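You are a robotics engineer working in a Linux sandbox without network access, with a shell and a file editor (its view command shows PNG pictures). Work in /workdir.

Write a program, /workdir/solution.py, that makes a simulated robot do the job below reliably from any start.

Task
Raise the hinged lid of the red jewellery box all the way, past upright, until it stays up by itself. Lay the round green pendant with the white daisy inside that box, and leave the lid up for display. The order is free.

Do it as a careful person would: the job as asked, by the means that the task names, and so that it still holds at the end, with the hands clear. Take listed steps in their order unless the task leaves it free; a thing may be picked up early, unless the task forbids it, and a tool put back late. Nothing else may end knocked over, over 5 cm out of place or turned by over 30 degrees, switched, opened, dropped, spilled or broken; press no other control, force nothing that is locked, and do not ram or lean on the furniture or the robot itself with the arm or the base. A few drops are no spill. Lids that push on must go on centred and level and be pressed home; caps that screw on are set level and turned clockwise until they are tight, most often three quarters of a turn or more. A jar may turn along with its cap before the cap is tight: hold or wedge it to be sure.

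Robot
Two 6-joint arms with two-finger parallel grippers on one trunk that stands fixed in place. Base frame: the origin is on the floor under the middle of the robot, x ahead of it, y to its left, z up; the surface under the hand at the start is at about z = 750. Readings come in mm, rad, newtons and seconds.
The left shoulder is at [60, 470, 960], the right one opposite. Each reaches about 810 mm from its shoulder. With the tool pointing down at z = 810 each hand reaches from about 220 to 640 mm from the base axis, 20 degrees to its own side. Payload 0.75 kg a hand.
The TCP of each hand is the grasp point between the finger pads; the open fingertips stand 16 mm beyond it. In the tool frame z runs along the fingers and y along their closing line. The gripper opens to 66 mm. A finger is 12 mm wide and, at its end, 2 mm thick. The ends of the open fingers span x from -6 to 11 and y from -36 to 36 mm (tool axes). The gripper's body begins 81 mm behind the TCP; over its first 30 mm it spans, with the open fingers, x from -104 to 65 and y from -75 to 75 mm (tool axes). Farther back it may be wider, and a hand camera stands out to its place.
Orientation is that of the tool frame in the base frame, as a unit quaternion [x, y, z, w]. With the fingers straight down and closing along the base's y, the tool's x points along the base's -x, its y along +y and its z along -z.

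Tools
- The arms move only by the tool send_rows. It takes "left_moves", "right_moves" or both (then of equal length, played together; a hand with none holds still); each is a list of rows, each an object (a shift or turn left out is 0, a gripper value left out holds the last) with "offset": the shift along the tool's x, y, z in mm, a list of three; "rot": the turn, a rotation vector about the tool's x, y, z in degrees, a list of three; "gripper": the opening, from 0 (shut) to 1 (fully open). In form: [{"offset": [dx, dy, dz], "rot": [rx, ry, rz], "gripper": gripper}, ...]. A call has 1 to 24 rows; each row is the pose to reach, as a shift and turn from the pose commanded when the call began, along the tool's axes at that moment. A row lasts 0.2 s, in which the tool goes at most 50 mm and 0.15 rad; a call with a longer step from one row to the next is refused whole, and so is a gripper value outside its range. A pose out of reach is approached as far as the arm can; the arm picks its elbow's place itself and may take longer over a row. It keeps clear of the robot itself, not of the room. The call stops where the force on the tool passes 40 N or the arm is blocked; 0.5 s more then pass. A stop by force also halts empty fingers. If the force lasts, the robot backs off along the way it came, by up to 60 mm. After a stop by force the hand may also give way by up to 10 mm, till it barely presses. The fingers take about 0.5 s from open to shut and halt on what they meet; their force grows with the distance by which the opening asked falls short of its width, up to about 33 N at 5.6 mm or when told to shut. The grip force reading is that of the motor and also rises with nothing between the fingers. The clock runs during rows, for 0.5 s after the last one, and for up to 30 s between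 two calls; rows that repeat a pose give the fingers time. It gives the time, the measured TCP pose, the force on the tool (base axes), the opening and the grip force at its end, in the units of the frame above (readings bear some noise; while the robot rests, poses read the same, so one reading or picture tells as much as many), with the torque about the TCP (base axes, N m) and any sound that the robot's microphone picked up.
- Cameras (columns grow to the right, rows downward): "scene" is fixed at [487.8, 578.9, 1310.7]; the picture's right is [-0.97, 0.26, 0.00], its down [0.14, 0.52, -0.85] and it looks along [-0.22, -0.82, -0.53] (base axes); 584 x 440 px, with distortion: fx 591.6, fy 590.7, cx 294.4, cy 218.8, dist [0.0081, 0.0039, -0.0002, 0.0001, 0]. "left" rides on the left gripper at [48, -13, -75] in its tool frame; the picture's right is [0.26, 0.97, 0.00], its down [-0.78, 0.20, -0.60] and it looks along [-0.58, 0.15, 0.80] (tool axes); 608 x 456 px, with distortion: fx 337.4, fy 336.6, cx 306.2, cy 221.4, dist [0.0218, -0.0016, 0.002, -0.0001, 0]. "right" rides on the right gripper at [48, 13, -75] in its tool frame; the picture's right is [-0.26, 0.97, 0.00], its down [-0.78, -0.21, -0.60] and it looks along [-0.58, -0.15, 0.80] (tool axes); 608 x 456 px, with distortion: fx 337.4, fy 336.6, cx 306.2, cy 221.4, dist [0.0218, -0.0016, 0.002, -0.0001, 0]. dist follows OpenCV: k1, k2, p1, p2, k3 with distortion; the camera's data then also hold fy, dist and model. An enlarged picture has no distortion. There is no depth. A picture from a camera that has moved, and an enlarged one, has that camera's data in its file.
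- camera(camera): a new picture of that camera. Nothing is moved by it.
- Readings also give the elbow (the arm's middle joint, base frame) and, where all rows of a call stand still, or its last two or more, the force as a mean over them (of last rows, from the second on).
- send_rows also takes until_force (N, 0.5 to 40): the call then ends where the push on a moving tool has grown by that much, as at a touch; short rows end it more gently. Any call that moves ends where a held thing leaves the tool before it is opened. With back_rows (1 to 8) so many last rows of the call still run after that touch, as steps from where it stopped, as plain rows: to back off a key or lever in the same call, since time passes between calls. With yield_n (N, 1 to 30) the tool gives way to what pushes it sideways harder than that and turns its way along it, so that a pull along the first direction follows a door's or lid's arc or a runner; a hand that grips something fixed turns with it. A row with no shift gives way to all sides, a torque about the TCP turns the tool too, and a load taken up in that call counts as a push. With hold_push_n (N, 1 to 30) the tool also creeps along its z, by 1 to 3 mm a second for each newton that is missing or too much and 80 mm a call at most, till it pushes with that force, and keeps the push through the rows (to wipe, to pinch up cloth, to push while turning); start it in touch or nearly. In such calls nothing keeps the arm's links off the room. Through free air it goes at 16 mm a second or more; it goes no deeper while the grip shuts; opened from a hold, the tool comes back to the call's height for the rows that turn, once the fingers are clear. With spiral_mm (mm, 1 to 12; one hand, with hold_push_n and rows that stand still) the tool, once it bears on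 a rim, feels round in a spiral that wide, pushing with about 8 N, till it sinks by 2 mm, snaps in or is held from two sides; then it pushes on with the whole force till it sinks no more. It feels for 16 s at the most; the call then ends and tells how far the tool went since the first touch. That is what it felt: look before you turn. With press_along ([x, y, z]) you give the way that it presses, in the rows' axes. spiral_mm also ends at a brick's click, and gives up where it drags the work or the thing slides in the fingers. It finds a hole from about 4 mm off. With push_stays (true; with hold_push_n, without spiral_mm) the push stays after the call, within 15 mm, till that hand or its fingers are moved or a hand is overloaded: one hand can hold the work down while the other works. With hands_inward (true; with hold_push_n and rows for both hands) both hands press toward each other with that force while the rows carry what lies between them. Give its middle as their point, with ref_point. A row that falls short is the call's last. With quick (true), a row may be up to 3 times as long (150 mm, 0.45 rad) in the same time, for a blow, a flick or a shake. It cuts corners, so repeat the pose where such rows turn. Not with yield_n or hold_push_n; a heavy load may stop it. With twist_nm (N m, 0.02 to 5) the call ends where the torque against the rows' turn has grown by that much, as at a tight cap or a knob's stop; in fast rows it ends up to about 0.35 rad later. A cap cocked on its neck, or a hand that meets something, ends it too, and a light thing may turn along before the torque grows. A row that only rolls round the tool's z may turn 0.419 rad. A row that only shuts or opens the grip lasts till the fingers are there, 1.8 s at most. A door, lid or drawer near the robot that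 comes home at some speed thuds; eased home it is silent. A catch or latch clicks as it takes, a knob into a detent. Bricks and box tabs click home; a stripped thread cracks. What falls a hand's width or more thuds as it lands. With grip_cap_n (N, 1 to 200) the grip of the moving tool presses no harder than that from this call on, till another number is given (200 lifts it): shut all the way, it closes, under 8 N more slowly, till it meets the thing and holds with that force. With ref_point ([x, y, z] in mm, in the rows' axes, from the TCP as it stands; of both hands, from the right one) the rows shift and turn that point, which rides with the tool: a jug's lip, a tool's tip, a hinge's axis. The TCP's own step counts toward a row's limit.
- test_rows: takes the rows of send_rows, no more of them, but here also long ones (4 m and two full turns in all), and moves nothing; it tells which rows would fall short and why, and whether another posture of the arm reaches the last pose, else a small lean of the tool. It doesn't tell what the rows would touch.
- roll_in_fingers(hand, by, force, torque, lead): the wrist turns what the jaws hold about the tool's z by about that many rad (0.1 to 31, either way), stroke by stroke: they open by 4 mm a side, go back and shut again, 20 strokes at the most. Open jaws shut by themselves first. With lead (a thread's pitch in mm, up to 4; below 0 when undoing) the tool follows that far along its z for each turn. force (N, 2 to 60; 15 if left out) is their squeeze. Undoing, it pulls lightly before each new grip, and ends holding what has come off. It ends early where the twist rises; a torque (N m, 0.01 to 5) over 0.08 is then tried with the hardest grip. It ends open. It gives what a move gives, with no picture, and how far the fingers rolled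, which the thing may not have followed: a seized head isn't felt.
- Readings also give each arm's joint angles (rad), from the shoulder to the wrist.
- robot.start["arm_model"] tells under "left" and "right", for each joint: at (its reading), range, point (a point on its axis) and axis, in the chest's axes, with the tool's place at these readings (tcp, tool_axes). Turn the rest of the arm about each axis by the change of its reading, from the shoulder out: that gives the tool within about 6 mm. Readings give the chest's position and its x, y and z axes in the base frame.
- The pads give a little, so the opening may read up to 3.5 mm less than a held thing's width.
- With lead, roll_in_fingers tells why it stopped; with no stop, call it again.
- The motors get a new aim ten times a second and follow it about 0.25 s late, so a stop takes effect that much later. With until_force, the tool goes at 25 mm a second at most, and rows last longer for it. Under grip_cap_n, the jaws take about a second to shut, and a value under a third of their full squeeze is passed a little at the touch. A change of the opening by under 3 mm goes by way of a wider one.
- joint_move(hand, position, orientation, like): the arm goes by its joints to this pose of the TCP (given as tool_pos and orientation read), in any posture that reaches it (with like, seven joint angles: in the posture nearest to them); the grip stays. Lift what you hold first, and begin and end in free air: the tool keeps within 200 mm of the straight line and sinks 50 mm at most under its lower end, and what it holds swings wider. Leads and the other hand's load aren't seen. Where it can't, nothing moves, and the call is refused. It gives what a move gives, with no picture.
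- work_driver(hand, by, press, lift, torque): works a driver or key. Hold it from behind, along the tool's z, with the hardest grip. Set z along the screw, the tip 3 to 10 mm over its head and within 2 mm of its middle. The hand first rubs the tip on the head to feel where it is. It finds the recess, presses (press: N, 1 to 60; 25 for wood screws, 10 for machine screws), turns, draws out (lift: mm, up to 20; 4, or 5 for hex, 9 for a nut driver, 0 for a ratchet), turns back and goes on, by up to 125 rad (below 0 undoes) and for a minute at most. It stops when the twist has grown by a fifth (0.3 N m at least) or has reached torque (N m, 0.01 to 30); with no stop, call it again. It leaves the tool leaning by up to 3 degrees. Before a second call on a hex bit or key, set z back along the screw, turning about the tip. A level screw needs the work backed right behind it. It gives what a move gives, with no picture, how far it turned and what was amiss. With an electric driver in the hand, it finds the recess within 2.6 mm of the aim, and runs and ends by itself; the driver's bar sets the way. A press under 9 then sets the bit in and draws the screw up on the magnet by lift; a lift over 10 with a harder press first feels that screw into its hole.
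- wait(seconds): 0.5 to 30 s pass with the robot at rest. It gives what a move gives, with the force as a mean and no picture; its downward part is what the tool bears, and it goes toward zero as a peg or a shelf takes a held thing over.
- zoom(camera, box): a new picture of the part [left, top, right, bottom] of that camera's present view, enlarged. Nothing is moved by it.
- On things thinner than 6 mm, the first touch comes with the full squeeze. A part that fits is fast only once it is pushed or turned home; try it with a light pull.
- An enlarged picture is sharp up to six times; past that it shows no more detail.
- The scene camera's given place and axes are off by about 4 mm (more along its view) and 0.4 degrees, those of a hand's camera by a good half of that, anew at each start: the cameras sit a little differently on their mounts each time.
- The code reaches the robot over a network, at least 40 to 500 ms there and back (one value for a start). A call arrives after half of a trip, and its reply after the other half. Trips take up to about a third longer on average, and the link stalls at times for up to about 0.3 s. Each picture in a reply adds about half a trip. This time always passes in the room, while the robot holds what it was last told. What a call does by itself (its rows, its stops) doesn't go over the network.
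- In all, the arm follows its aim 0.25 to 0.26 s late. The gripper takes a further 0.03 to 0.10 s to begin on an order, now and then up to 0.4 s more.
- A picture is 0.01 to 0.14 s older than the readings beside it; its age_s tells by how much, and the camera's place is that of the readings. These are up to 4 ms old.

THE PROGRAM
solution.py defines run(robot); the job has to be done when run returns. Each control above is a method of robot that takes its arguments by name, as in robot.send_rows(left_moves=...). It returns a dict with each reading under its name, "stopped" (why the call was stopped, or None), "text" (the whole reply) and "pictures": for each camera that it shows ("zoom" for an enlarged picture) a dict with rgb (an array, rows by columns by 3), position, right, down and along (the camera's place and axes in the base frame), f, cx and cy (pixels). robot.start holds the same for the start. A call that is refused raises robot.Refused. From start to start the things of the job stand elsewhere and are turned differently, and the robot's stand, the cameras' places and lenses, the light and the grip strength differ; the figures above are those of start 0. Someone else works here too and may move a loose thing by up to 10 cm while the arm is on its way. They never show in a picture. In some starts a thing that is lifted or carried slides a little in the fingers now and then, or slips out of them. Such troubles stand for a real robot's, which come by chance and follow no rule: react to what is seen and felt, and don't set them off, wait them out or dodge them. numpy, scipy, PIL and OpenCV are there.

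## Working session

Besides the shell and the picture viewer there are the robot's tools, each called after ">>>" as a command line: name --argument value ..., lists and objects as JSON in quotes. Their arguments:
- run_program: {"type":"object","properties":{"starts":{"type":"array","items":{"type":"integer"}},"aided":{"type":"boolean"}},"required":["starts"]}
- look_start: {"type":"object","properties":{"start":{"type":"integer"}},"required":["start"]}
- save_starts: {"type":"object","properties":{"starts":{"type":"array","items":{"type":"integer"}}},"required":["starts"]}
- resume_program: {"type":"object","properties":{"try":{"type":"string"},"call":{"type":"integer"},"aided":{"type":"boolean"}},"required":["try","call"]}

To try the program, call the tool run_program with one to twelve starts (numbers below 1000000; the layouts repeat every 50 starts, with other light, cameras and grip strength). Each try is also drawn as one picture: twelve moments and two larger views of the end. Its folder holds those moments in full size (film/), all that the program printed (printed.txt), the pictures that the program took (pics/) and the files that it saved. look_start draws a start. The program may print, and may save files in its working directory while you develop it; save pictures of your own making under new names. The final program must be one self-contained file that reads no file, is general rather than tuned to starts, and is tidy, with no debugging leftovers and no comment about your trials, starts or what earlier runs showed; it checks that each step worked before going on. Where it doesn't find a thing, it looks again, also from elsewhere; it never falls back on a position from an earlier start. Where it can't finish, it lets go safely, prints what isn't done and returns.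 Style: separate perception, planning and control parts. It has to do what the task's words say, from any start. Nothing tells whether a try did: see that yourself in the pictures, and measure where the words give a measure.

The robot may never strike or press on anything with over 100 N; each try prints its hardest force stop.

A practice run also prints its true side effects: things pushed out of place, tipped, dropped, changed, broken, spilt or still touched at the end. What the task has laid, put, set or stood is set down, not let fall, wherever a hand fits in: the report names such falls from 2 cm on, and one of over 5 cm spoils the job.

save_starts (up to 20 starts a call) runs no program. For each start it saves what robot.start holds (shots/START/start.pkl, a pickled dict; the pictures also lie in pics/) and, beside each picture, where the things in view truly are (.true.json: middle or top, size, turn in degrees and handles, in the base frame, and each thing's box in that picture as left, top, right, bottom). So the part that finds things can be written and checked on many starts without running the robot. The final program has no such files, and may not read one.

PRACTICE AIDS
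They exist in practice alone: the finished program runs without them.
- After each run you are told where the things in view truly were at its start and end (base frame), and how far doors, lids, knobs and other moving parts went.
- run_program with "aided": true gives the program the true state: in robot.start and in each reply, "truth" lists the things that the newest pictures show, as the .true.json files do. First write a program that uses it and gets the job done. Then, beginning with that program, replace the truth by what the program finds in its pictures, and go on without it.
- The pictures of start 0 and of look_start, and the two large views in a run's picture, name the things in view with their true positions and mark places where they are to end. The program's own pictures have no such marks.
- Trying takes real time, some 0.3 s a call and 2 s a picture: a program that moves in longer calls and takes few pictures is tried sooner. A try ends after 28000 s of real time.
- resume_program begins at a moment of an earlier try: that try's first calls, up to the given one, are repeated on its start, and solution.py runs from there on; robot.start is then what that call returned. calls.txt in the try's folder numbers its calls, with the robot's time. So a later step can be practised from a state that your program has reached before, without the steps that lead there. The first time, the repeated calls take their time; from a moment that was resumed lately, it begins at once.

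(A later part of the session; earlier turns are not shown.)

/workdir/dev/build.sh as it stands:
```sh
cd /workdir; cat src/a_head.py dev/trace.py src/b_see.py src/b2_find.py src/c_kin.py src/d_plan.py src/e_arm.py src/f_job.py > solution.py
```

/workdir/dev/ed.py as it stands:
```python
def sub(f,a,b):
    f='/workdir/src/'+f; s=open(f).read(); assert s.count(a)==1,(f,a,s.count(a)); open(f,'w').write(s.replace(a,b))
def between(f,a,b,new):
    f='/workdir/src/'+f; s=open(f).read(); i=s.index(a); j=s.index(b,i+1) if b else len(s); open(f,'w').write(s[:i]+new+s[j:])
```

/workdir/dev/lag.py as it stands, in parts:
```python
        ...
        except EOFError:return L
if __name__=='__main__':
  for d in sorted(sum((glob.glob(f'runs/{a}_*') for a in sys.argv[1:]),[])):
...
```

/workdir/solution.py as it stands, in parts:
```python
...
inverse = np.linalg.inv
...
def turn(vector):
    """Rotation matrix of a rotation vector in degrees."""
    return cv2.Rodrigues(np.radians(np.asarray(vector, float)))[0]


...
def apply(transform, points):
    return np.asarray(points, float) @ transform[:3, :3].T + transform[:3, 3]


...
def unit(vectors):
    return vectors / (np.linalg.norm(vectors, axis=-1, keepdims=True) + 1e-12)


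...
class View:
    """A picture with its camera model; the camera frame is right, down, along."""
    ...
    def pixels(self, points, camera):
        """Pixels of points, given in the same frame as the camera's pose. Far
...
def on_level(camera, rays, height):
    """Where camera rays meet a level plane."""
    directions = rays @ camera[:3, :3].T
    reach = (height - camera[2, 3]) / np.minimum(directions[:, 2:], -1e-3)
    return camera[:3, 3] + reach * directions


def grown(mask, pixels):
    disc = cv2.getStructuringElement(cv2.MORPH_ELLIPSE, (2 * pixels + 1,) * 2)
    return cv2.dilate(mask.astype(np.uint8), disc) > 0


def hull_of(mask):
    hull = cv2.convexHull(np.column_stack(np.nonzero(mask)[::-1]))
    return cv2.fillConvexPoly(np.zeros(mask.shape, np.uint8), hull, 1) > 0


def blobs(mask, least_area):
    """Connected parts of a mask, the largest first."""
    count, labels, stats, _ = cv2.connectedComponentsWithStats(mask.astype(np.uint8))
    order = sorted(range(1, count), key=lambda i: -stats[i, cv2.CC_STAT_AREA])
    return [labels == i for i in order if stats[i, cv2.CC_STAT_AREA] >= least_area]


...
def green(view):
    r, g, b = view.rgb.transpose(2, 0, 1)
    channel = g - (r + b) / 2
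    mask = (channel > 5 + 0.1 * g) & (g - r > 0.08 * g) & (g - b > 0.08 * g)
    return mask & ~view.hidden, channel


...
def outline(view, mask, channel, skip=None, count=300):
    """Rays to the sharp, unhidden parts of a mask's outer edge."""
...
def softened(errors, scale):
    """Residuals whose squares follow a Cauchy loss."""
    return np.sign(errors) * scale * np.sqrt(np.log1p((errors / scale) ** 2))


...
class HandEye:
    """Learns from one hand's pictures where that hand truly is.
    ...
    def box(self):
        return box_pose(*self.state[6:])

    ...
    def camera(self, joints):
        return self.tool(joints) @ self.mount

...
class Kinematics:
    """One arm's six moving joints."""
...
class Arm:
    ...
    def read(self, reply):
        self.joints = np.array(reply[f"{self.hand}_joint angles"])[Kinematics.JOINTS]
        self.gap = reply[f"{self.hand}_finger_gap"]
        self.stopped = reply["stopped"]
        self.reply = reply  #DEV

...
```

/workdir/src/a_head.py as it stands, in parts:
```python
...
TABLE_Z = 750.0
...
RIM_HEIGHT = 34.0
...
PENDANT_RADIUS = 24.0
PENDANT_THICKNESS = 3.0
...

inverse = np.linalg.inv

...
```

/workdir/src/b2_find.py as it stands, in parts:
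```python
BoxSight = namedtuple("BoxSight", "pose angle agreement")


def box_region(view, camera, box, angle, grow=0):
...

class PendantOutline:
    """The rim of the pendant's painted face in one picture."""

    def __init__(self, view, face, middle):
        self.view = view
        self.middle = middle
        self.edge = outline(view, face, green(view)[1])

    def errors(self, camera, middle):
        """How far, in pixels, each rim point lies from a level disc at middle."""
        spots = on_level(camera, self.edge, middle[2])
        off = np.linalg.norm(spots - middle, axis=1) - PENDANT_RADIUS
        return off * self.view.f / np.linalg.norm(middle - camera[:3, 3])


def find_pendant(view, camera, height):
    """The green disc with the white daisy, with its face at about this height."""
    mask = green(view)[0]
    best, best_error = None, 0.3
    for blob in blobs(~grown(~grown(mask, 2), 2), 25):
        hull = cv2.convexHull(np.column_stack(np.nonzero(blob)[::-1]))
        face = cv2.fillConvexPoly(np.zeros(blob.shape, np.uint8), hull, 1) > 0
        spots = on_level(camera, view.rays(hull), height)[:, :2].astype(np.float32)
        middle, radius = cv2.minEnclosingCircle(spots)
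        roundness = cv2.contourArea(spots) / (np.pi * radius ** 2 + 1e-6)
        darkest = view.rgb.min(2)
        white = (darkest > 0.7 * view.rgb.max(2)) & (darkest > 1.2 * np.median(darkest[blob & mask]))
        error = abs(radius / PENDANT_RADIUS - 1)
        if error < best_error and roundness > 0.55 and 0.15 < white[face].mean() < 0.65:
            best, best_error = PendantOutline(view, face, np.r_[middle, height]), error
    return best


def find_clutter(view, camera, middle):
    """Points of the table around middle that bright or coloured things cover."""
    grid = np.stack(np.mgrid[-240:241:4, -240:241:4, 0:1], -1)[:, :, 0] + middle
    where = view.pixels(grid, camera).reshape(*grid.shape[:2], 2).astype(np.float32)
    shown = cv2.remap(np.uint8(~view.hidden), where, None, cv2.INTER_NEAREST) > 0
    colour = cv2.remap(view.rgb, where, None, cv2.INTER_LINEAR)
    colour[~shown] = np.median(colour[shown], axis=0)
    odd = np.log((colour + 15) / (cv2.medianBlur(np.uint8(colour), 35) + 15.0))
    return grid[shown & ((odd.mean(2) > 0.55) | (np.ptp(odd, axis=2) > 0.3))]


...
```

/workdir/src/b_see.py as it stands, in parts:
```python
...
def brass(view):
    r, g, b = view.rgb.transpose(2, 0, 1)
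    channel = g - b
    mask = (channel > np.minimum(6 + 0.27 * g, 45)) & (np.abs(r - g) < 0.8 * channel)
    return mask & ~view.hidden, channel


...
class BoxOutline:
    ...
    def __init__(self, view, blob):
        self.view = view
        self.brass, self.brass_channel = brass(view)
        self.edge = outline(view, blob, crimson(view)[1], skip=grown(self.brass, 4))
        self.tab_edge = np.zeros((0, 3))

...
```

View /workdir/dev/m.png

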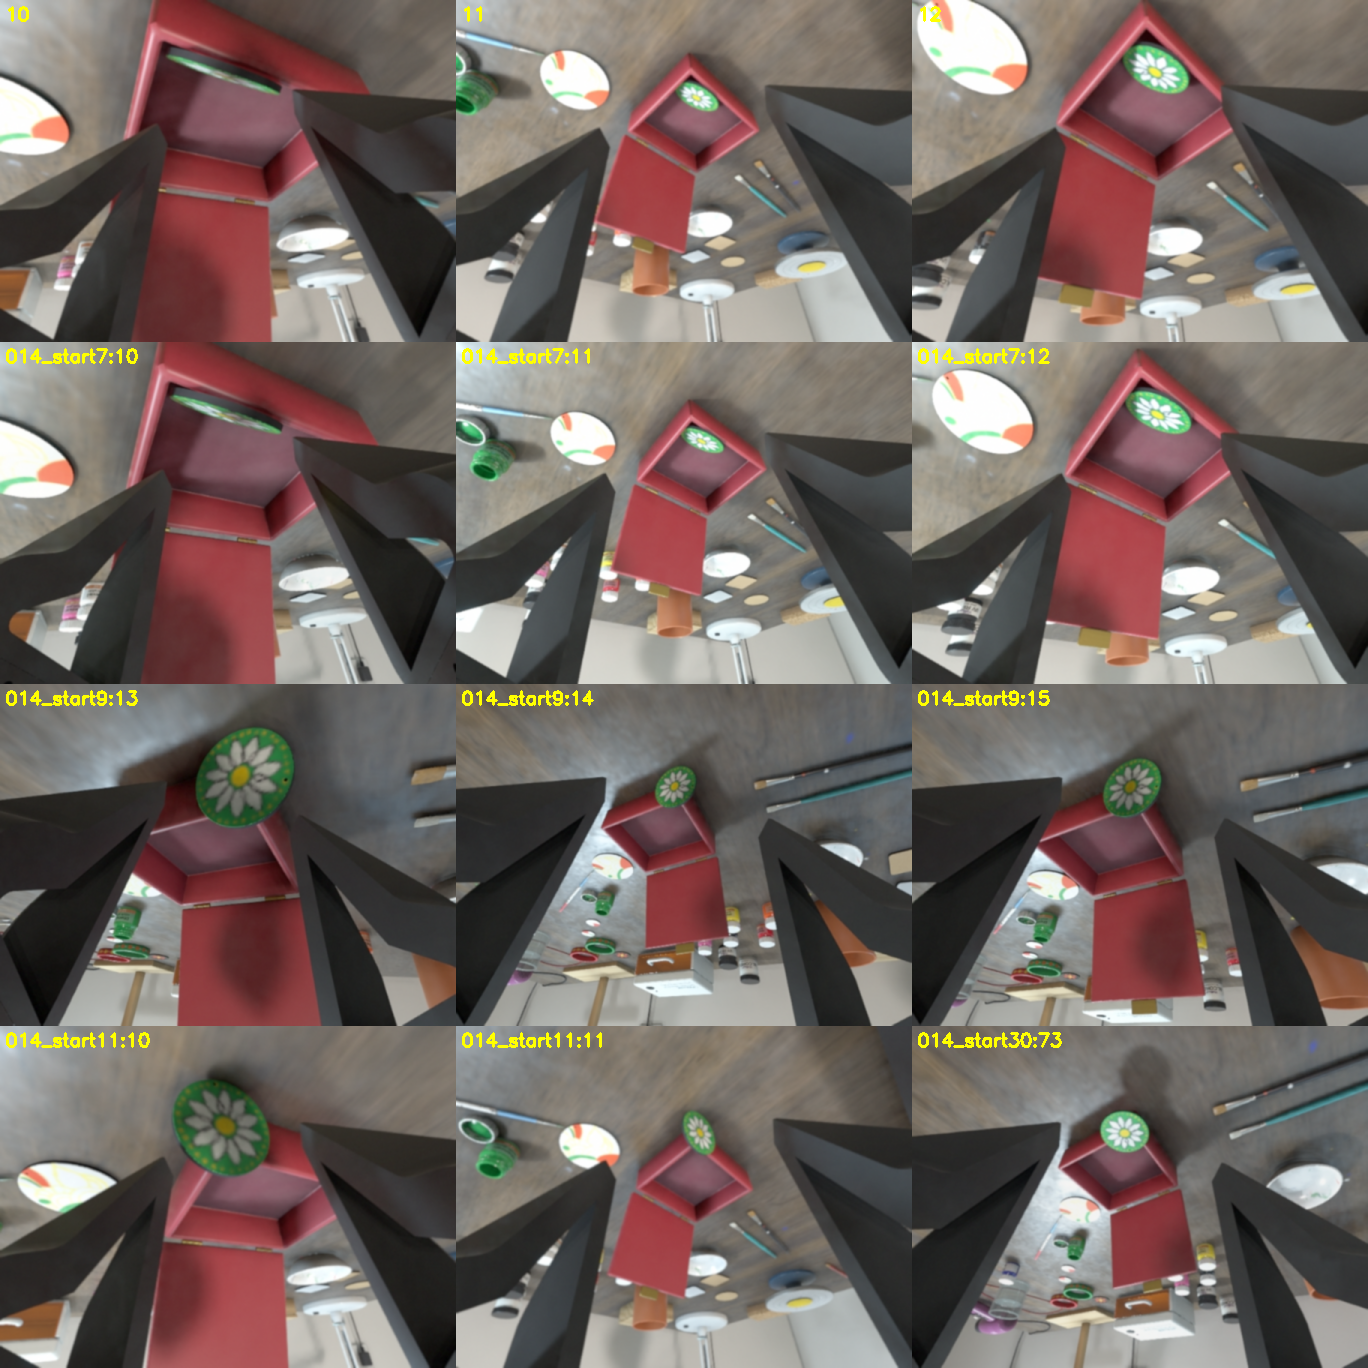

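```bash
cd /workdir && sh dev/build.sh && cat > dev/ld.py <<'EOF'
import pickle,sys,os,glob
sys.path.insert(0,'/workdir')
import solution as S
from solution import *
S.trace=lambda *a: None
def load(run,n):
    d=pickle.load(open(f'/workdir/runs/{run}/look{int(n):02d}.pkl','rb'))
    v=View.__new__(View); v.__dict__=d['view']; v.rgb=v.rgb.astype(np.float32)
    k=Kinematics.__new__(Kinematics); k.__dict__=d['kin']
    e=HandEye.__new__(HandEye); e.__dict__=dict(d['eye'],kinematics=k)
    return v,e,d['joints'],d
np.set_printoptions(precision=1,suppress=True,linewidth=160)
EOF
cat > dev/t1.py <<'EOF'
exec(open('dev/ld.py').read())
def errs(view,edge,camera,middle,normal):
    rays=edge@camera[:3,:3].T
    facing=rays@normal
    reach=((middle-camera[:3,3])@normal)/facing
    out=camera[:3,3]+reach[:,None]*rays-middle
    t=np.cross(normal,unit(out))
    return (np.linalg.norm(out,axis=1)-24)*np.abs(facing)/np.linalg.norm(np.cross(t,rays),axis=1)*view.f/np.linalg.norm(middle-camera[:3,3])
for run,ns in (('014_start2',(5,6,7,11,12)),('014_start7',(5,6,11,12)),('014_start9',(13,14,15,16,17)),('014_start11',(10,11,12)),('014_start30',(4,5,72,73,74))):
  for n in ns:
    v,e,j,d=load(run,n); cam=e.camera(j)
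    mask=green(v)[0]; best=None
    for blob in blobs(~grown(~grown(mask, 2), 2), 25)[:1]:
        face=hull_of(blob)
    edge=outline(v,face,green(v)[1])
    r,g,b=v.rgb.transpose(2,0,1)
    yel=face&(r>0.85*g)&(b<0.65*g)
    bl=blobs(yel,5)
    heart=np.mean(np.nonzero(bl[0]),axis=1)[::-1] if bl else np.zeros(2)
    m0=on_level(cam,unit(edge.mean(0))[None],770)[0]
    sols=[]
    for t in ((45,0),(-45,0),(0,45),(0,-45)):
        f=least_squares(lambda x: softened(errs(v,edge,cam,x[:3],turn([*x[3:],0])[:,2]),1.0),np.r_[m0,t])
        if not any(np.abs(f.x-s.x).max()<2 for s in sols): sols.append(f)
    print(run,n,len(edge))
    for f in sorted(sols,key=lambda f:f.cost)[:2]:
        nb=e.box[:3,:3].T@turn([*f.x[3:],0])[:,2]; mb=apply(inverse(e.box),f.x[:3])
        print('   ',mb,'tilt %.0f az %.0f'%(np.degrees(np.arccos(nb[2])),np.degrees(np.arctan2(nb[1],nb[0]))),'low %.1f'%(mb[2]-24*np.hypot(*nb[:2])-3*nb[2]),'rms %.2f'%np.sqrt(2*f.cost/len(edge)),'heart',heart-v.pixels(f.x[:3],cam)[0])
EOF
python3 dev/t1.py
```

```text
014_start2 5 217
    [ -75.4 -284.     4. ] tilt 1 az -67 low 0.7 rms 0.09 heart [-0.  0.]
    [ -76.4 -285.7    2.7] tilt 65 az -120 low -20.3 rms 0.09 heart [0.3 4.1]
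014_start2 6 400
    [ -74.7 -283.9    1.2] tilt 0 az -63 low -2.0 rms 0.11 heart [ 0.1 -0.2]
    [ -77.  -286.9   -1.6] tilt 73 az -128 low -25.4 rms 0.11 heart [ 1.4 15.1]
014_start2 7 426
    [ -75.6 -284.3    2.8] tilt 0 az -69 low -0.4 rms 0.16 heart [ 0.  -0.2]
014_start2 11 118
    [ -96.6 -141.7  234.7] tilt 60 az -61 low 212.4 rms 0.00 heart [-27.3 -82.4]
    [ 126.8 -188.3   11.2] tilt 62 az -131 low -11.4 rms 0.63 heart [ 28.3 -11.1]
014_start2 12 211
    [-25.5 -24.2  23.5] tilt 39 az -0 low 6.1 rms 0.22 heart [-0.4  0.1]
    [-27.9 -24.8  22.4] tilt 82 az -156 low -1.8 rms 0.22 heart [-2.9  5.3]
014_start7 5 211
    [ -37.1 -189.     4.3] tilt 1 az -60 low 1.0 rms 0.07 heart [0.3 0.2]
    [ -38.7 -190.1    2.9] tilt 67 az -145 low -20.3 rms 0.08 heart [0.7 4.1]
014_start7 6 379
    [ -35.9 -190.2    2.4] tilt 0 az -96 low -0.8 rms 0.11 heart [0.  0.1]
    [ -39.  -192.    -0.5] tilt 76 az -151 low -24.5 rms 0.13 heart [ 1.3 14.2]
014_start7 11 156
    [ 129.9 -186.9   10.3] tilt 64 az 119 low -12.6 rms 1.25 heart [ 25.5 -10.5]
    [  95.9 -185.6   38.5] tilt 43 az -129 low 20.0 rms 1.26 heart [32.  -4.4]
014_start7 12 201
    [-30.3 -22.6  24.2] tilt 43 az -0 low 5.7 rms 0.19 heart [-0.2  0.4]
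    [-30.3 -22.6  24.2] tilt 137 az 180 low 10.2 rms 0.19 heart [-0.2  0.4]
014_start9 13 373
    [-58.5  52.3  24.4] tilt 68 az 180 low 1.1 rms 0.18 heart [ 0.  -0.7]
    [-54.9  54.2  26.4] tilt 29 az 92 low 12.1 rms 0.20 heart [ -9.  -10.6]
014_start9 14 154
    [-59.   52.7  25.6] tilt 68 az 180 low 2.2 rms 0.13 heart [-0.4 -0. ]
    [-57.1  53.4  26.3] tilt 33 az 63 low 10.6 rms 0.14 heart [-2.2 -2. ]
014_start9 15 220
    [-59.   52.5  25. ] tilt 68 az 180 low 1.7 rms 0.13 heart [-0.  -0.4]
    [-56.4  53.6  26. ] tilt 33 az 65 low 10.6 rms 0.15 heart [-3.8 -4.4]
014_start9 16 130
    [-57.4  54.1  25. ] tilt 56 az 55 low 3.4 rms 0.11 heart [-2.5 -0.6]
    [-59.1  53.3  24.8] tilt 67 az 179 low 1.5 rms 0.12 heart [-0.4 -0.1]
014_start9 17 181
    [332.  -66.7 257.6] tilt 46 az 15 low 238.2 rms 0.00 heart [6311.  1733.2]
    [500.6 -80.7  67.1] tilt 23 az -97 low 54.9 rms 1.24 heart [33.7 -3.3]
014_start11 10 362
    [-56.  -53.5  23.9] tilt 73 az -179 low 0.1 rms 0.25 heart [ 0.2 -0.5]
    [-52.3 -55.3  26.1] tilt 30 az -88 low 11.5 rms 0.28 heart [  9.1 -11. ]
014_start11 11 161
    [  62.2 -193.8   70.2] tilt 26 az -98 low 57.1 rms 1.12 heart [ 18.9 -14.9]
    [  61.1 -192.7   68.8] tilt 84 az -28 low 44.6 rms 1.14 heart [ 15.1 -13.6]
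014_start11 12 103
    [ 101.6 -167.8   36.5] tilt 135 az -93 low 21.7 rms 1.18 heart [  8.8 -15.3]
    [ 101.6 -167.8   36.5] tilt 45 az 87 low 17.4 rms 1.18 heart [  8.8 -15.3]
014_start30 4 215
    [-121.7 -111.8    0.8] tilt 64 az 118 low -22.1 rms 0.08 heart [-0.8  4.2]
    [-120.7 -113.6    2.1] tilt 1 az 70 low -1.1 rms 0.08 heart [-0.1  0.2]
014_start30 5 386
    [-120.7 -113.3    2.1] tilt 0 az 27 low -1.0 rms 0.11 heart [-0.1 -0.1]
    [-122.9 -110.3   -0.8] tilt 76 az 126 low -24.8 rms 0.12 heart [-1.8 14.8]
014_start30 72 398
    [-51.3  45.1  37.7] tilt 0 az 31 low 34.6 rms 0.17 heart [ 0.4 -0.2]
    [-175.1  120.2  196. ] tilt 85 az 149 low 171.8 rms 0.17 heart [  308.9 -9928.8]
014_start30 73 172
    [-54.7  46.1  38. ] tilt 70 az 136 low 14.4 rms 0.10 heart [-0.6  2.8]
    [-53.5  44.9  39.3] tilt 1 az 44 low 36.0 rms 0.10 heart [-0.1 -0. ]
014_start30 74 244
    [-53.4  45.2  37.2] tilt 43 az 138 low 18.7 rms 0.09 heart [-1.   6.2]
    [-51.7  43.7  38.1] tilt 1 az -6 low 34.7 rms 0.09 heart [-0.1 -0.6]
```

```bash
cd /workdir && cp -r src src_v1 && cat dev/ed.py dev/scn.py dev/pl.py && python3 - <<'EOF'
exec(open('dev/ed.py').read())
sub('src/a_head.py','inverse = np.linalg.inv','UP = np.array([0.0, 0.0, 1.0])\n\ninverse = np.linalg.inv')
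sub('src/b_see.py','skip=grown(self.brass, 4))','grown(self.brass | green(view)[0], 4))')
s=open('src/b2_find.py').read()
a=s.index('class PendantOutline:'); b=s.index('def find_clutter')
s=s[:a]+'''class PendantOutline:
    """The rim of the pendant's upper face, and the daisy's heart, in one picture."""

    def __init__(self, view, face, channel, middle):
        self.view = view
        self.middle = middle
        self.edge = outline(view, face, channel)
        hearts = blobs(brass(view)[0] & face, 0.02 * face.sum())
        hearts = [heart for heart in hearts if heart.sum() < 0.1 * face.sum()][:1]
        self.heart = view.rays([np.mean(np.nonzero(heart), axis=1)[::-1] for heart in hearts])

    def errors(self, camera, middle, normal=UP):
        """How far, in pixels, each rim point lies from the rim of this disc."""
        middle, normal = apply(inverse(camera), middle), normal @ camera[:3, :3]
        facing = self.edge @ normal
        spokes = self.edge * (middle @ normal / facing)[:, None] - middle
        tangents = np.cross(normal, unit(spokes))
        shortening = np.abs(facing) / np.linalg.norm(np.cross(tangents, self.edge), axis=1)
        off = np.linalg.norm(spokes, axis=1) - PENDANT_RADIUS
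        return off * shortening * self.view.f / np.linalg.norm(middle)

    def fit(self, camera):
        """The disc that explains the outline, level if that will do; or None.
        Of the two slants that give one outline, the heart tells the true one."""
        def disc(x):
            return Disc(x[:3], turn([*x[3:], 0]) @ UP if len(x) > 3 else UP)

        def residuals(x, scale):
            return softened(self.errors(camera, *disc(x)), scale)

        best, best_score = None, 0.45
        for height, *tilt in ((3,), (37,), (22, 50, 0), (22, -50, 0), (22, 0, 50), (22, 0, -50)):
            x = np.r_[on_level(camera, self.edge.mean(0)[None], TABLE_Z + height)[0], tilt]
            for scale in (4, 1):
                x = least_squares(residuals, x, args=(scale,), method="lm", max_nfev=200).x
            off_heart = self.view.f * np.linalg.norm(self.heart - unit(apply(inverse(camera), x[:3])))
            score = (np.mean(np.abs(self.errors(camera, *disc(x))) < 1)
                     - 0.2 * np.tanh(off_heart / 4) - 0.05 * bool(tilt))
            if score > best_score and -12 < x[2] - TABLE_Z < 55 and disc(x).normal[2] > -0.1:
                best, best_score = disc(x), score
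        self.score = best_score  #DEV
        return best


def round_patches(view, camera, mask):
    """The patches of a mask that are about as wide as the pendant, each with
    its place on the table and its relative error in width."""
    for blob in blobs(~grown(~grown(mask, 2), 2), 25):
        rays = view.rays(cv2.convexHull(np.column_stack(np.nonzero(blob)[::-1])))
        spans = np.linalg.norm(rays[:, None] - rays, axis=2)
        ends = rays[list(np.unravel_index(spans.argmax(), spans.shape))]
        middle = on_level(camera, ends.mean(0)[None], TABLE_Z + PENDANT_THICKNESS)[0]
        widest = spans.max() * np.linalg.norm(middle - camera[:3, 3]) / (2 * PENDANT_RADIUS)
        on_rim = widest * (1 - RIM_HEIGHT / (camera[2, 3] - middle[2]))
        if widest > 0.75 and on_rim < 1.2:
            yield hull_of(blob), middle, abs(widest - 1)


def find_pendant(view, camera):
    """The green disc with the white daisy, anywhere in a picture; or None."""
    mask, channel = green(view)
    darkest = view.rgb.min(2)
    pale = darkest > 0.7 * view.rgb.max(2)
    for face, middle, _ in sorted(round_patches(view, camera, mask), key=lambda patch: patch[2]):
        white = pale & (darkest > 1.2 * np.median(darkest[face & mask]))
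        border = face & grown(~face, 1 + int(np.sqrt(face.sum()) / 25))
        stats.append((middle, _, white[face].mean(), mask[border].mean(), face.sum()))  #DEV
        if 0.15 < white[face].mean() < 0.65 and mask[border].mean() > 0.55:
            return PendantOutline(view, face, channel, middle)
    return None


'''+s[b:]
s=s.replace('BoxSight = namedtuple("BoxSight", "pose angle agreement")','BoxSight = namedtuple("BoxSight", "pose angle agreement")\nDisc = namedtuple("Disc", "middle normal")\nstats=[]  #DEV')
open('src/b2_find.py','w').write(s)
EOF
sh dev/build.sh
```

```text
def sub(f,a,b):
    f='/workdir/src/'+f; s=open(f).read(); assert s.count(a)==1,(f,a,s.count(a)); open(f,'w').write(s.replace(a,b))
def between(f,a,b,new):
    f='/workdir/src/'+f; s=open(f).read(); i=s.index(a); j=s.index(b,i+1) if b else len(s); open(f,'w').write(s[:i]+new+s[j:])
import pickle,sys,json,time
exec(''.join(open('src/'+f).read() for f in['a_head.py','b_see.py','b2_find.py']))
np.set_printoptions(suppress=True,precision=1,linewidth=170)
for s in range(40):
    st=pickle.load(open(f'shots/{s}/start.pkl','rb'));T={t['name']:t for c in('left','right','scene') for t in json.load(open(f'shots/{s}/pics/000_{c}.true.json'))['things']}
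    v=View(st['pictures']['scene']);b=find_box(v,v.pose);p=find_pendant(v,v.pose,753)
    print(s,b and '%s %.1f %.2f'%(b.pose[:2,3]-T['red jewellery box']['centre'][:2],yaw_of(b.pose),b.agreement),p and p.middle[:2]-T['daisy pendant']['centre'][:2],end=' | ' if s%2==0 else '\n')
import pickle,sys,json,time
exec(''.join(open('src/'+f).read() for f in['a_head.py','b_see.py','b2_find.py','c_kin.py','d_plan.py']))
st=pickle.load(open(f'shots/0/start.pkl','rb'));K={h:Kinematics(st,h) for h in SIDE}
for s in range(40):
    T={t['name']:t for c in('left','right','scene') for t in json.load(open(f'shots/{s}/pics/000_{c}.true.json'))['things']}
    w=World();w.box=box_pose(*T['red jewellery box']['centre'][:2],0);w.pendant=np.r_[T['daisy pendant']['centre'][:2],750]
    t=time.time()
    h=min(K,key=lambda h:np.linalg.norm(K[h].shoulder-w.box[:3,3]));sw=plan_swing(w,K[h]);o=f'{s} {w.box[:2,3]} {w.pendant[:2]} {h[0]}{sw}'
    w.lid_angle=104
    order=sorted(K,key=lambda h:np.linalg.norm(K[h].shoulder-w.pendant))
    for relay,h in product((0,1),order):
        p=plan_relay(w,K[h],list(K.values())) if relay else plan_delivery(w,K[h])
        if p: o+=f' {"RELAY" if relay else ""} {h[0]} y{p.grasp.yaw:.0f} l{p.grasp.lean} r{p.grasp.room:.0f} -> {apply(w.box,p.placing.spot)[:2]} y{p.placing.yaw:.0f}';break
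    print(o,'%.1fs'%(time.time()-t))Traceback (most recent call last):
  File "<stdin>", line 2, in <module>
  File "<string>", line 2, in sub
FileNotFoundError: [Errno 2] No such file or directory: '/workdir/src/src/a_head.py'
```

```bash
cd /workdir && python3 - <<'EOF'
exec(open('dev/ed.py').read())
sub('a_head.py','inverse = np.linalg.inv','UP = np.array([0.0, 0.0, 1.0])\n\ninverse = np.linalg.inv')
sub('b_see.py','skip=grown(self.brass, 4))','grown(self.brass | green(view)[0], 4))')
between('b2_find.py','class PendantOutline:','def find_clutter','''class PendantOutline:
    """The rim of the pendant's upper face, and the daisy's heart, in one picture."""

    def __init__(self, view, face, channel, middle):
        self.view = view
        self.middle = middle
        self.edge = outline(view, face, channel)
        hearts = blobs(brass(view)[0] & face, 0.02 * face.sum())
        hearts = [heart for heart in hearts if heart.sum() < 0.1 * face.sum()][:1]
        self.heart = view.rays([np.mean(np.nonzero(heart), axis=1)[::-1] for heart in hearts])

    def errors(self, camera, middle, normal=UP):
        """How far, in pixels, each rim point lies from the rim of this disc."""
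        middle, normal = apply(inverse(camera), middle), normal @ camera[:3, :3]
        facing = self.edge @ normal
        spokes = self.edge * (middle @ normal / facing)[:, None] - middle
        tangents = np.cross(normal, unit(spokes))
        shortening = np.abs(facing) / np.linalg.norm(np.cross(tangents, self.edge), axis=1)
        off = np.linalg.norm(spokes, axis=1) - PENDANT_RADIUS
        return off * shortening * self.view.f / np.linalg.norm(middle)

    def fit(self, camera):
        """The disc that explains the outline, level if that will do; or None.
        Of the two slants that give one outline, the heart tells the true one."""
        def disc(x):
            return Disc(x[:3], turn([*x[3:], 0]) @ UP if len(x) > 3 else UP)

        def residuals(x, scale):
            return softened(self.errors(camera, *disc(x)), scale)

        best, best_score = None, 0.45
        for height, *tilt in ((3,), (37,), (22, 50, 0), (22, -50, 0), (22, 0, 50), (22, 0, -50)):
            x = np.r_[on_level(camera, self.edge.mean(0)[None], TABLE_Z + height)[0], tilt]
            for scale in (4, 1):
                x = least_squares(residuals, x, args=(scale,), method="lm", max_nfev=200).x
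            off_heart = self.view.f * np.linalg.norm(self.heart - unit(apply(inverse(camera), x[:3])))
            score = (np.mean(np.abs(self.errors(camera, *disc(x))) < 1)
                     - 0.2 * np.tanh(off_heart / 4) - 0.05 * bool(tilt))
            if score > best_score and -12 < x[2] - TABLE_Z < 55 and disc(x).normal[2] > -0.1:
                best, best_score = disc(x), score
        self.score = best_score  #DEV
        return best


def round_patches(view, camera, mask):
    """The patches of a mask that are about as wide as the pendant, each with
    its place on the table and its relative error in width."""
    for blob in blobs(~grown(~grown(mask, 2), 2), 25):
        rays = view.rays(cv2.convexHull(np.column_stack(np.nonzero(blob)[::-1])))
        spans = np.linalg.norm(rays[:, None] - rays, axis=2)
        ends = rays[list(np.unravel_index(spans.argmax(), spans.shape))]
        middle = on_level(camera, ends.mean(0)[None], TABLE_Z + PENDANT_THICKNESS)[0]
        widest = spans.max() * np.linalg.norm(middle - camera[:3, 3]) / (2 * PENDANT_RADIUS)
        on_rim = widest * (1 - RIM_HEIGHT / (camera[2, 3] - middle[2]))
        if widest > 0.75 and on_rim < 1.2:
            yield hull_of(blob), middle, abs(widest - 1)


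def find_pendant(view, camera):
    """The green disc with the white daisy, anywhere in a picture; or None."""
    mask, channel = green(view)
    darkest = view.rgb.min(2)
    pale = darkest > 0.7 * view.rgb.max(2)
    for face, middle, _ in sorted(round_patches(view, camera, mask), key=lambda patch: patch[2]):
        white = pale & (darkest > 1.2 * np.median(darkest[face & mask]))
        border = face & grown(~face, 1 + int(np.sqrt(face.sum()) / 25))
        stats.append((middle, _, white[face].mean(), mask[border].mean(), face.sum()))  #DEV
        if 0.15 < white[face].mean() < 0.65 and mask[border].mean() > 0.55:
            return PendantOutline(view, face, channel, middle)
    return None


''')
sub('b2_find.py','BoxSight = namedtuple("BoxSight", "pose angle agreement")','BoxSight = namedtuple("BoxSight", "pose angle agreement")\nDisc = namedtuple("Disc", "middle normal")\nstats=[]  #DEV')
EOF
sh dev/build.sh; cat > dev/t2.py <<'EOF'
exec(open('dev/ld.py').read())
import json
from multiprocessing import Pool
def cands(v,cam,tag):
    mask=green(v)[0]; darkest=v.rgb.min(2); pale=darkest>0.7*v.rgb.max(2); out=[]
    for face,middle,err in round_patches(v,cam,mask):
        white = pale & (darkest > 1.2 * np.median(darkest[face & mask]))
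        border = face & grown(~face, 1 + int(np.sqrt(face.sum()) / 25))
        if not 0.1<white[face].mean()<0.7: continue
        ys,xs=np.nonzero(face); c=int(xs.mean()),int(ys.mean()); w=int(max(np.ptp(xs),np.ptp(ys))*0.7)+3
        crop=cv2.resize(cv2.getRectSubPix(v.rgb,(2*w,2*w),c),(64,64))
        hs=blobs(brass(v)[0]&face,1)
        out.append(dict(tag=tag,middle=middle,err=err,white=white[face].mean(),border=mask[border].mean(),area=face.sum(),crop=crop,heart=hs[0].sum()/face.sum() if hs else 0))
    return out
def job(a):
    if isinstance(a,int):
        st=pickle.load(open(f'shots/{a}/start.pkl','rb')); o=[]
        for c in('scene','left','right'):
            v=View(st['pictures'][c]); o+=cands(v,v.pose,f'{a}{c[0]}')
        return o
    r,n=a.split('/')[1],int(a[-6:-4])
    try: v,e,j,d=load(r,n); return cands(v,e.camera(j),f'{r}:{n}')
    except Exception as x: print(a,x); return []
if __name__=='__main__':
    with Pool(os.cpu_count()) as p: R=sum(p.map(job,list(range(40))+sorted(glob.glob('runs/01[34]*/look??.pkl'))),[])
    pickle.dump(R,open('dev/c.pkl','wb'));print(len(R),os.cpu_count())
    R.sort(key=lambda r:r['border'])
    R=R[:216]; ims=[]
    for r in R:
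        im=np.zeros((92,64,3),np.uint8); im[:64]=(255*(r['crop'].clip(0,255)/255)**.75)[...,::-1]
        cv2.putText(im,'b%d w%d'%(100*r['border'],100*r['white']),(0,75),0,0.38,(255,255,255)); cv2.putText(im,'e%d h%.1f'%(100*r['err'],100*r['heart']),(0,88),0,0.38,(0,255,255)); ims.append(im)
    while len(ims)%18: ims.append(ims[0]*0)
    cv2.imwrite('dev/m.png',np.vstack([np.hstack(ims[i:i+18]) for i in range(0,len(ims),18)]))
EOF
time python3 dev/t2.py
```

```text
442 2
real	0m7.099s
user	0m12.268s
sys	0m0.837s
```

View /workdir/dev/m.png

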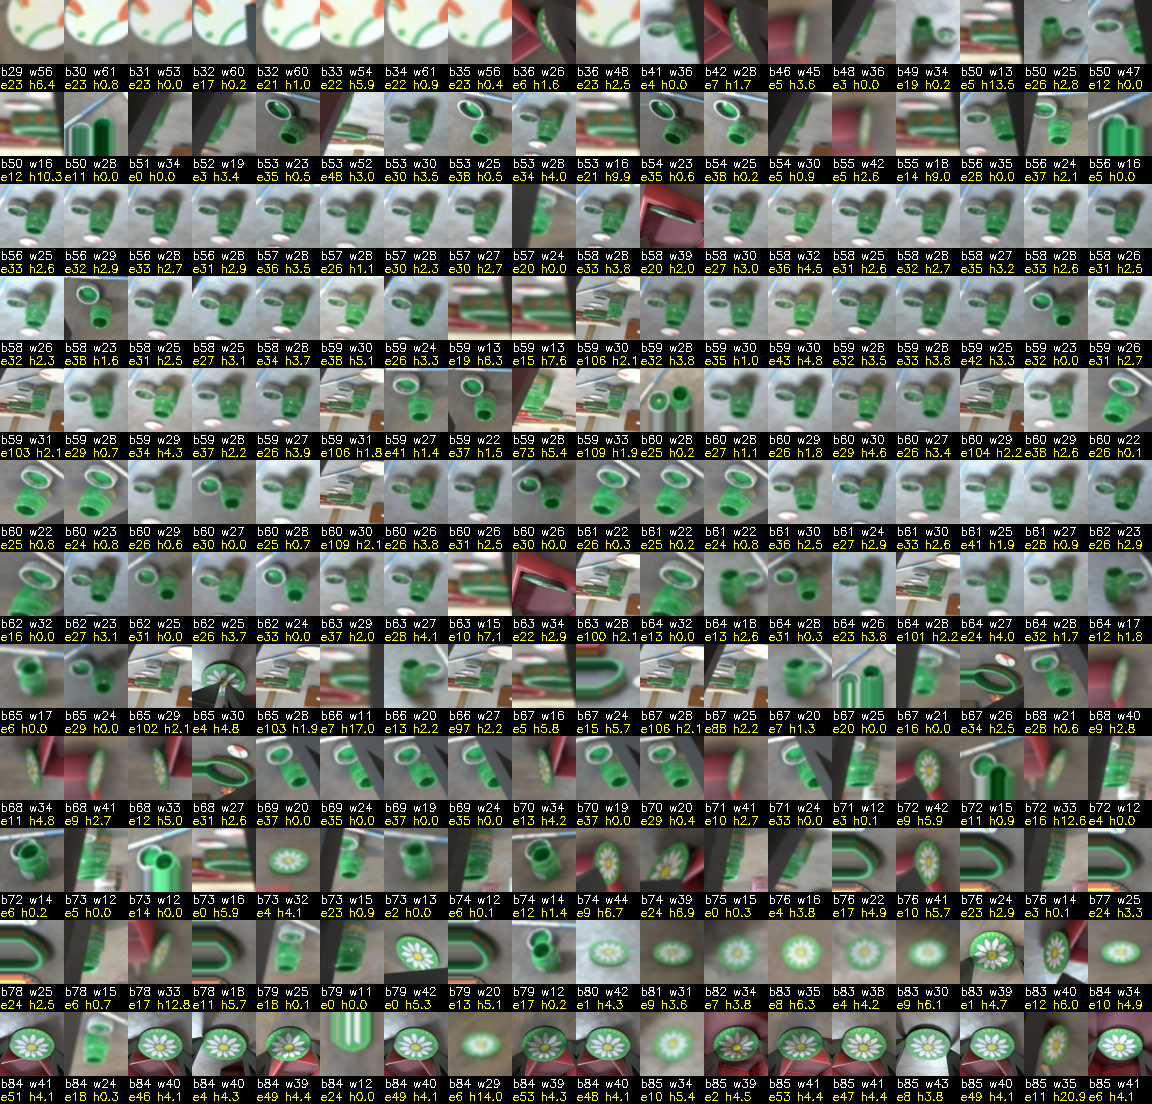

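```bash
cd /workdir && python3 - <<'EOF'
s=open('dev/t2.py').read()
s=s.replace("        out.append(dict(","""        ring=0
        pts=np.column_stack([xs,ys]); C=np.linalg.inv(4*np.cov(pts.T)+np.eye(2)*.1)
        for h in hs[:1]:
            d=pts-np.mean(np.nonzero(h),axis=1)[::-1]; rho=np.sqrt(((d@C)*d).sum(1))
            z=(rho>.3)&(rho<.6); ring=white[face][z].sum()/(0.27*face.sum())
        out.append(dict(ring=ring,""")
s=s.replace("R.sort(key=lambda r:r['border'])\n    R=R[:216]","R.sort(key=lambda r:r['ring'])\n    R=R[:234]").replace("'e%d h%.1f'%(100*r['err']","'r%d h%.1f'%(100*r['ring']")
open('dev/t2.py','w').write(s)
EOF
python3 dev/t2.py
```

```text
442 2
```

View /workdir/dev/m.png

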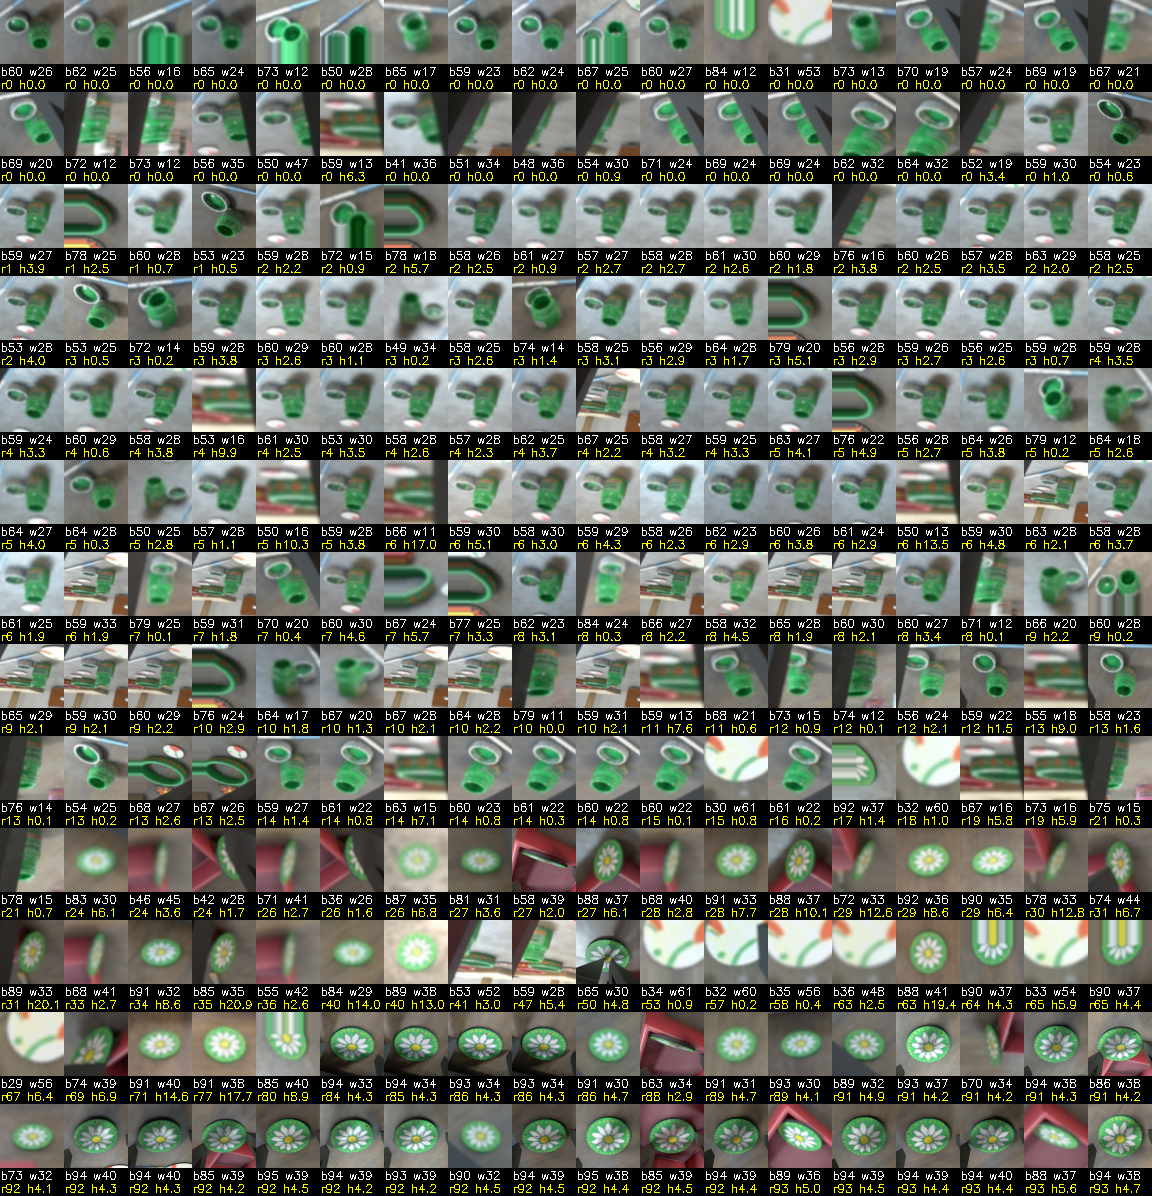

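```bash
cd /workdir && python3 - <<'EOF'
s=open('dev/t2.py').read()
s=s.replace("for h in hs[:1]:","hs=[h for h in hs if h.sum()>0.015*face.sum()]; hr=0\n        for h in hs+[face]:\n            hr=ring").replace("ring=white[face][z].sum()/(0.27*face.sum())","ring=max(ring,white[face][z].sum()/(0.27*face.sum()))").replace("heart=hs[0].sum()/face.sum() if hs else 0","heart=hr").replace("R=R[:234]","R=R[126:270]").replace("h%.1f","h%d")
open('dev/t2.py','w').write(s)
EOF
python3 dev/t2.py
```

```text
442 2
```

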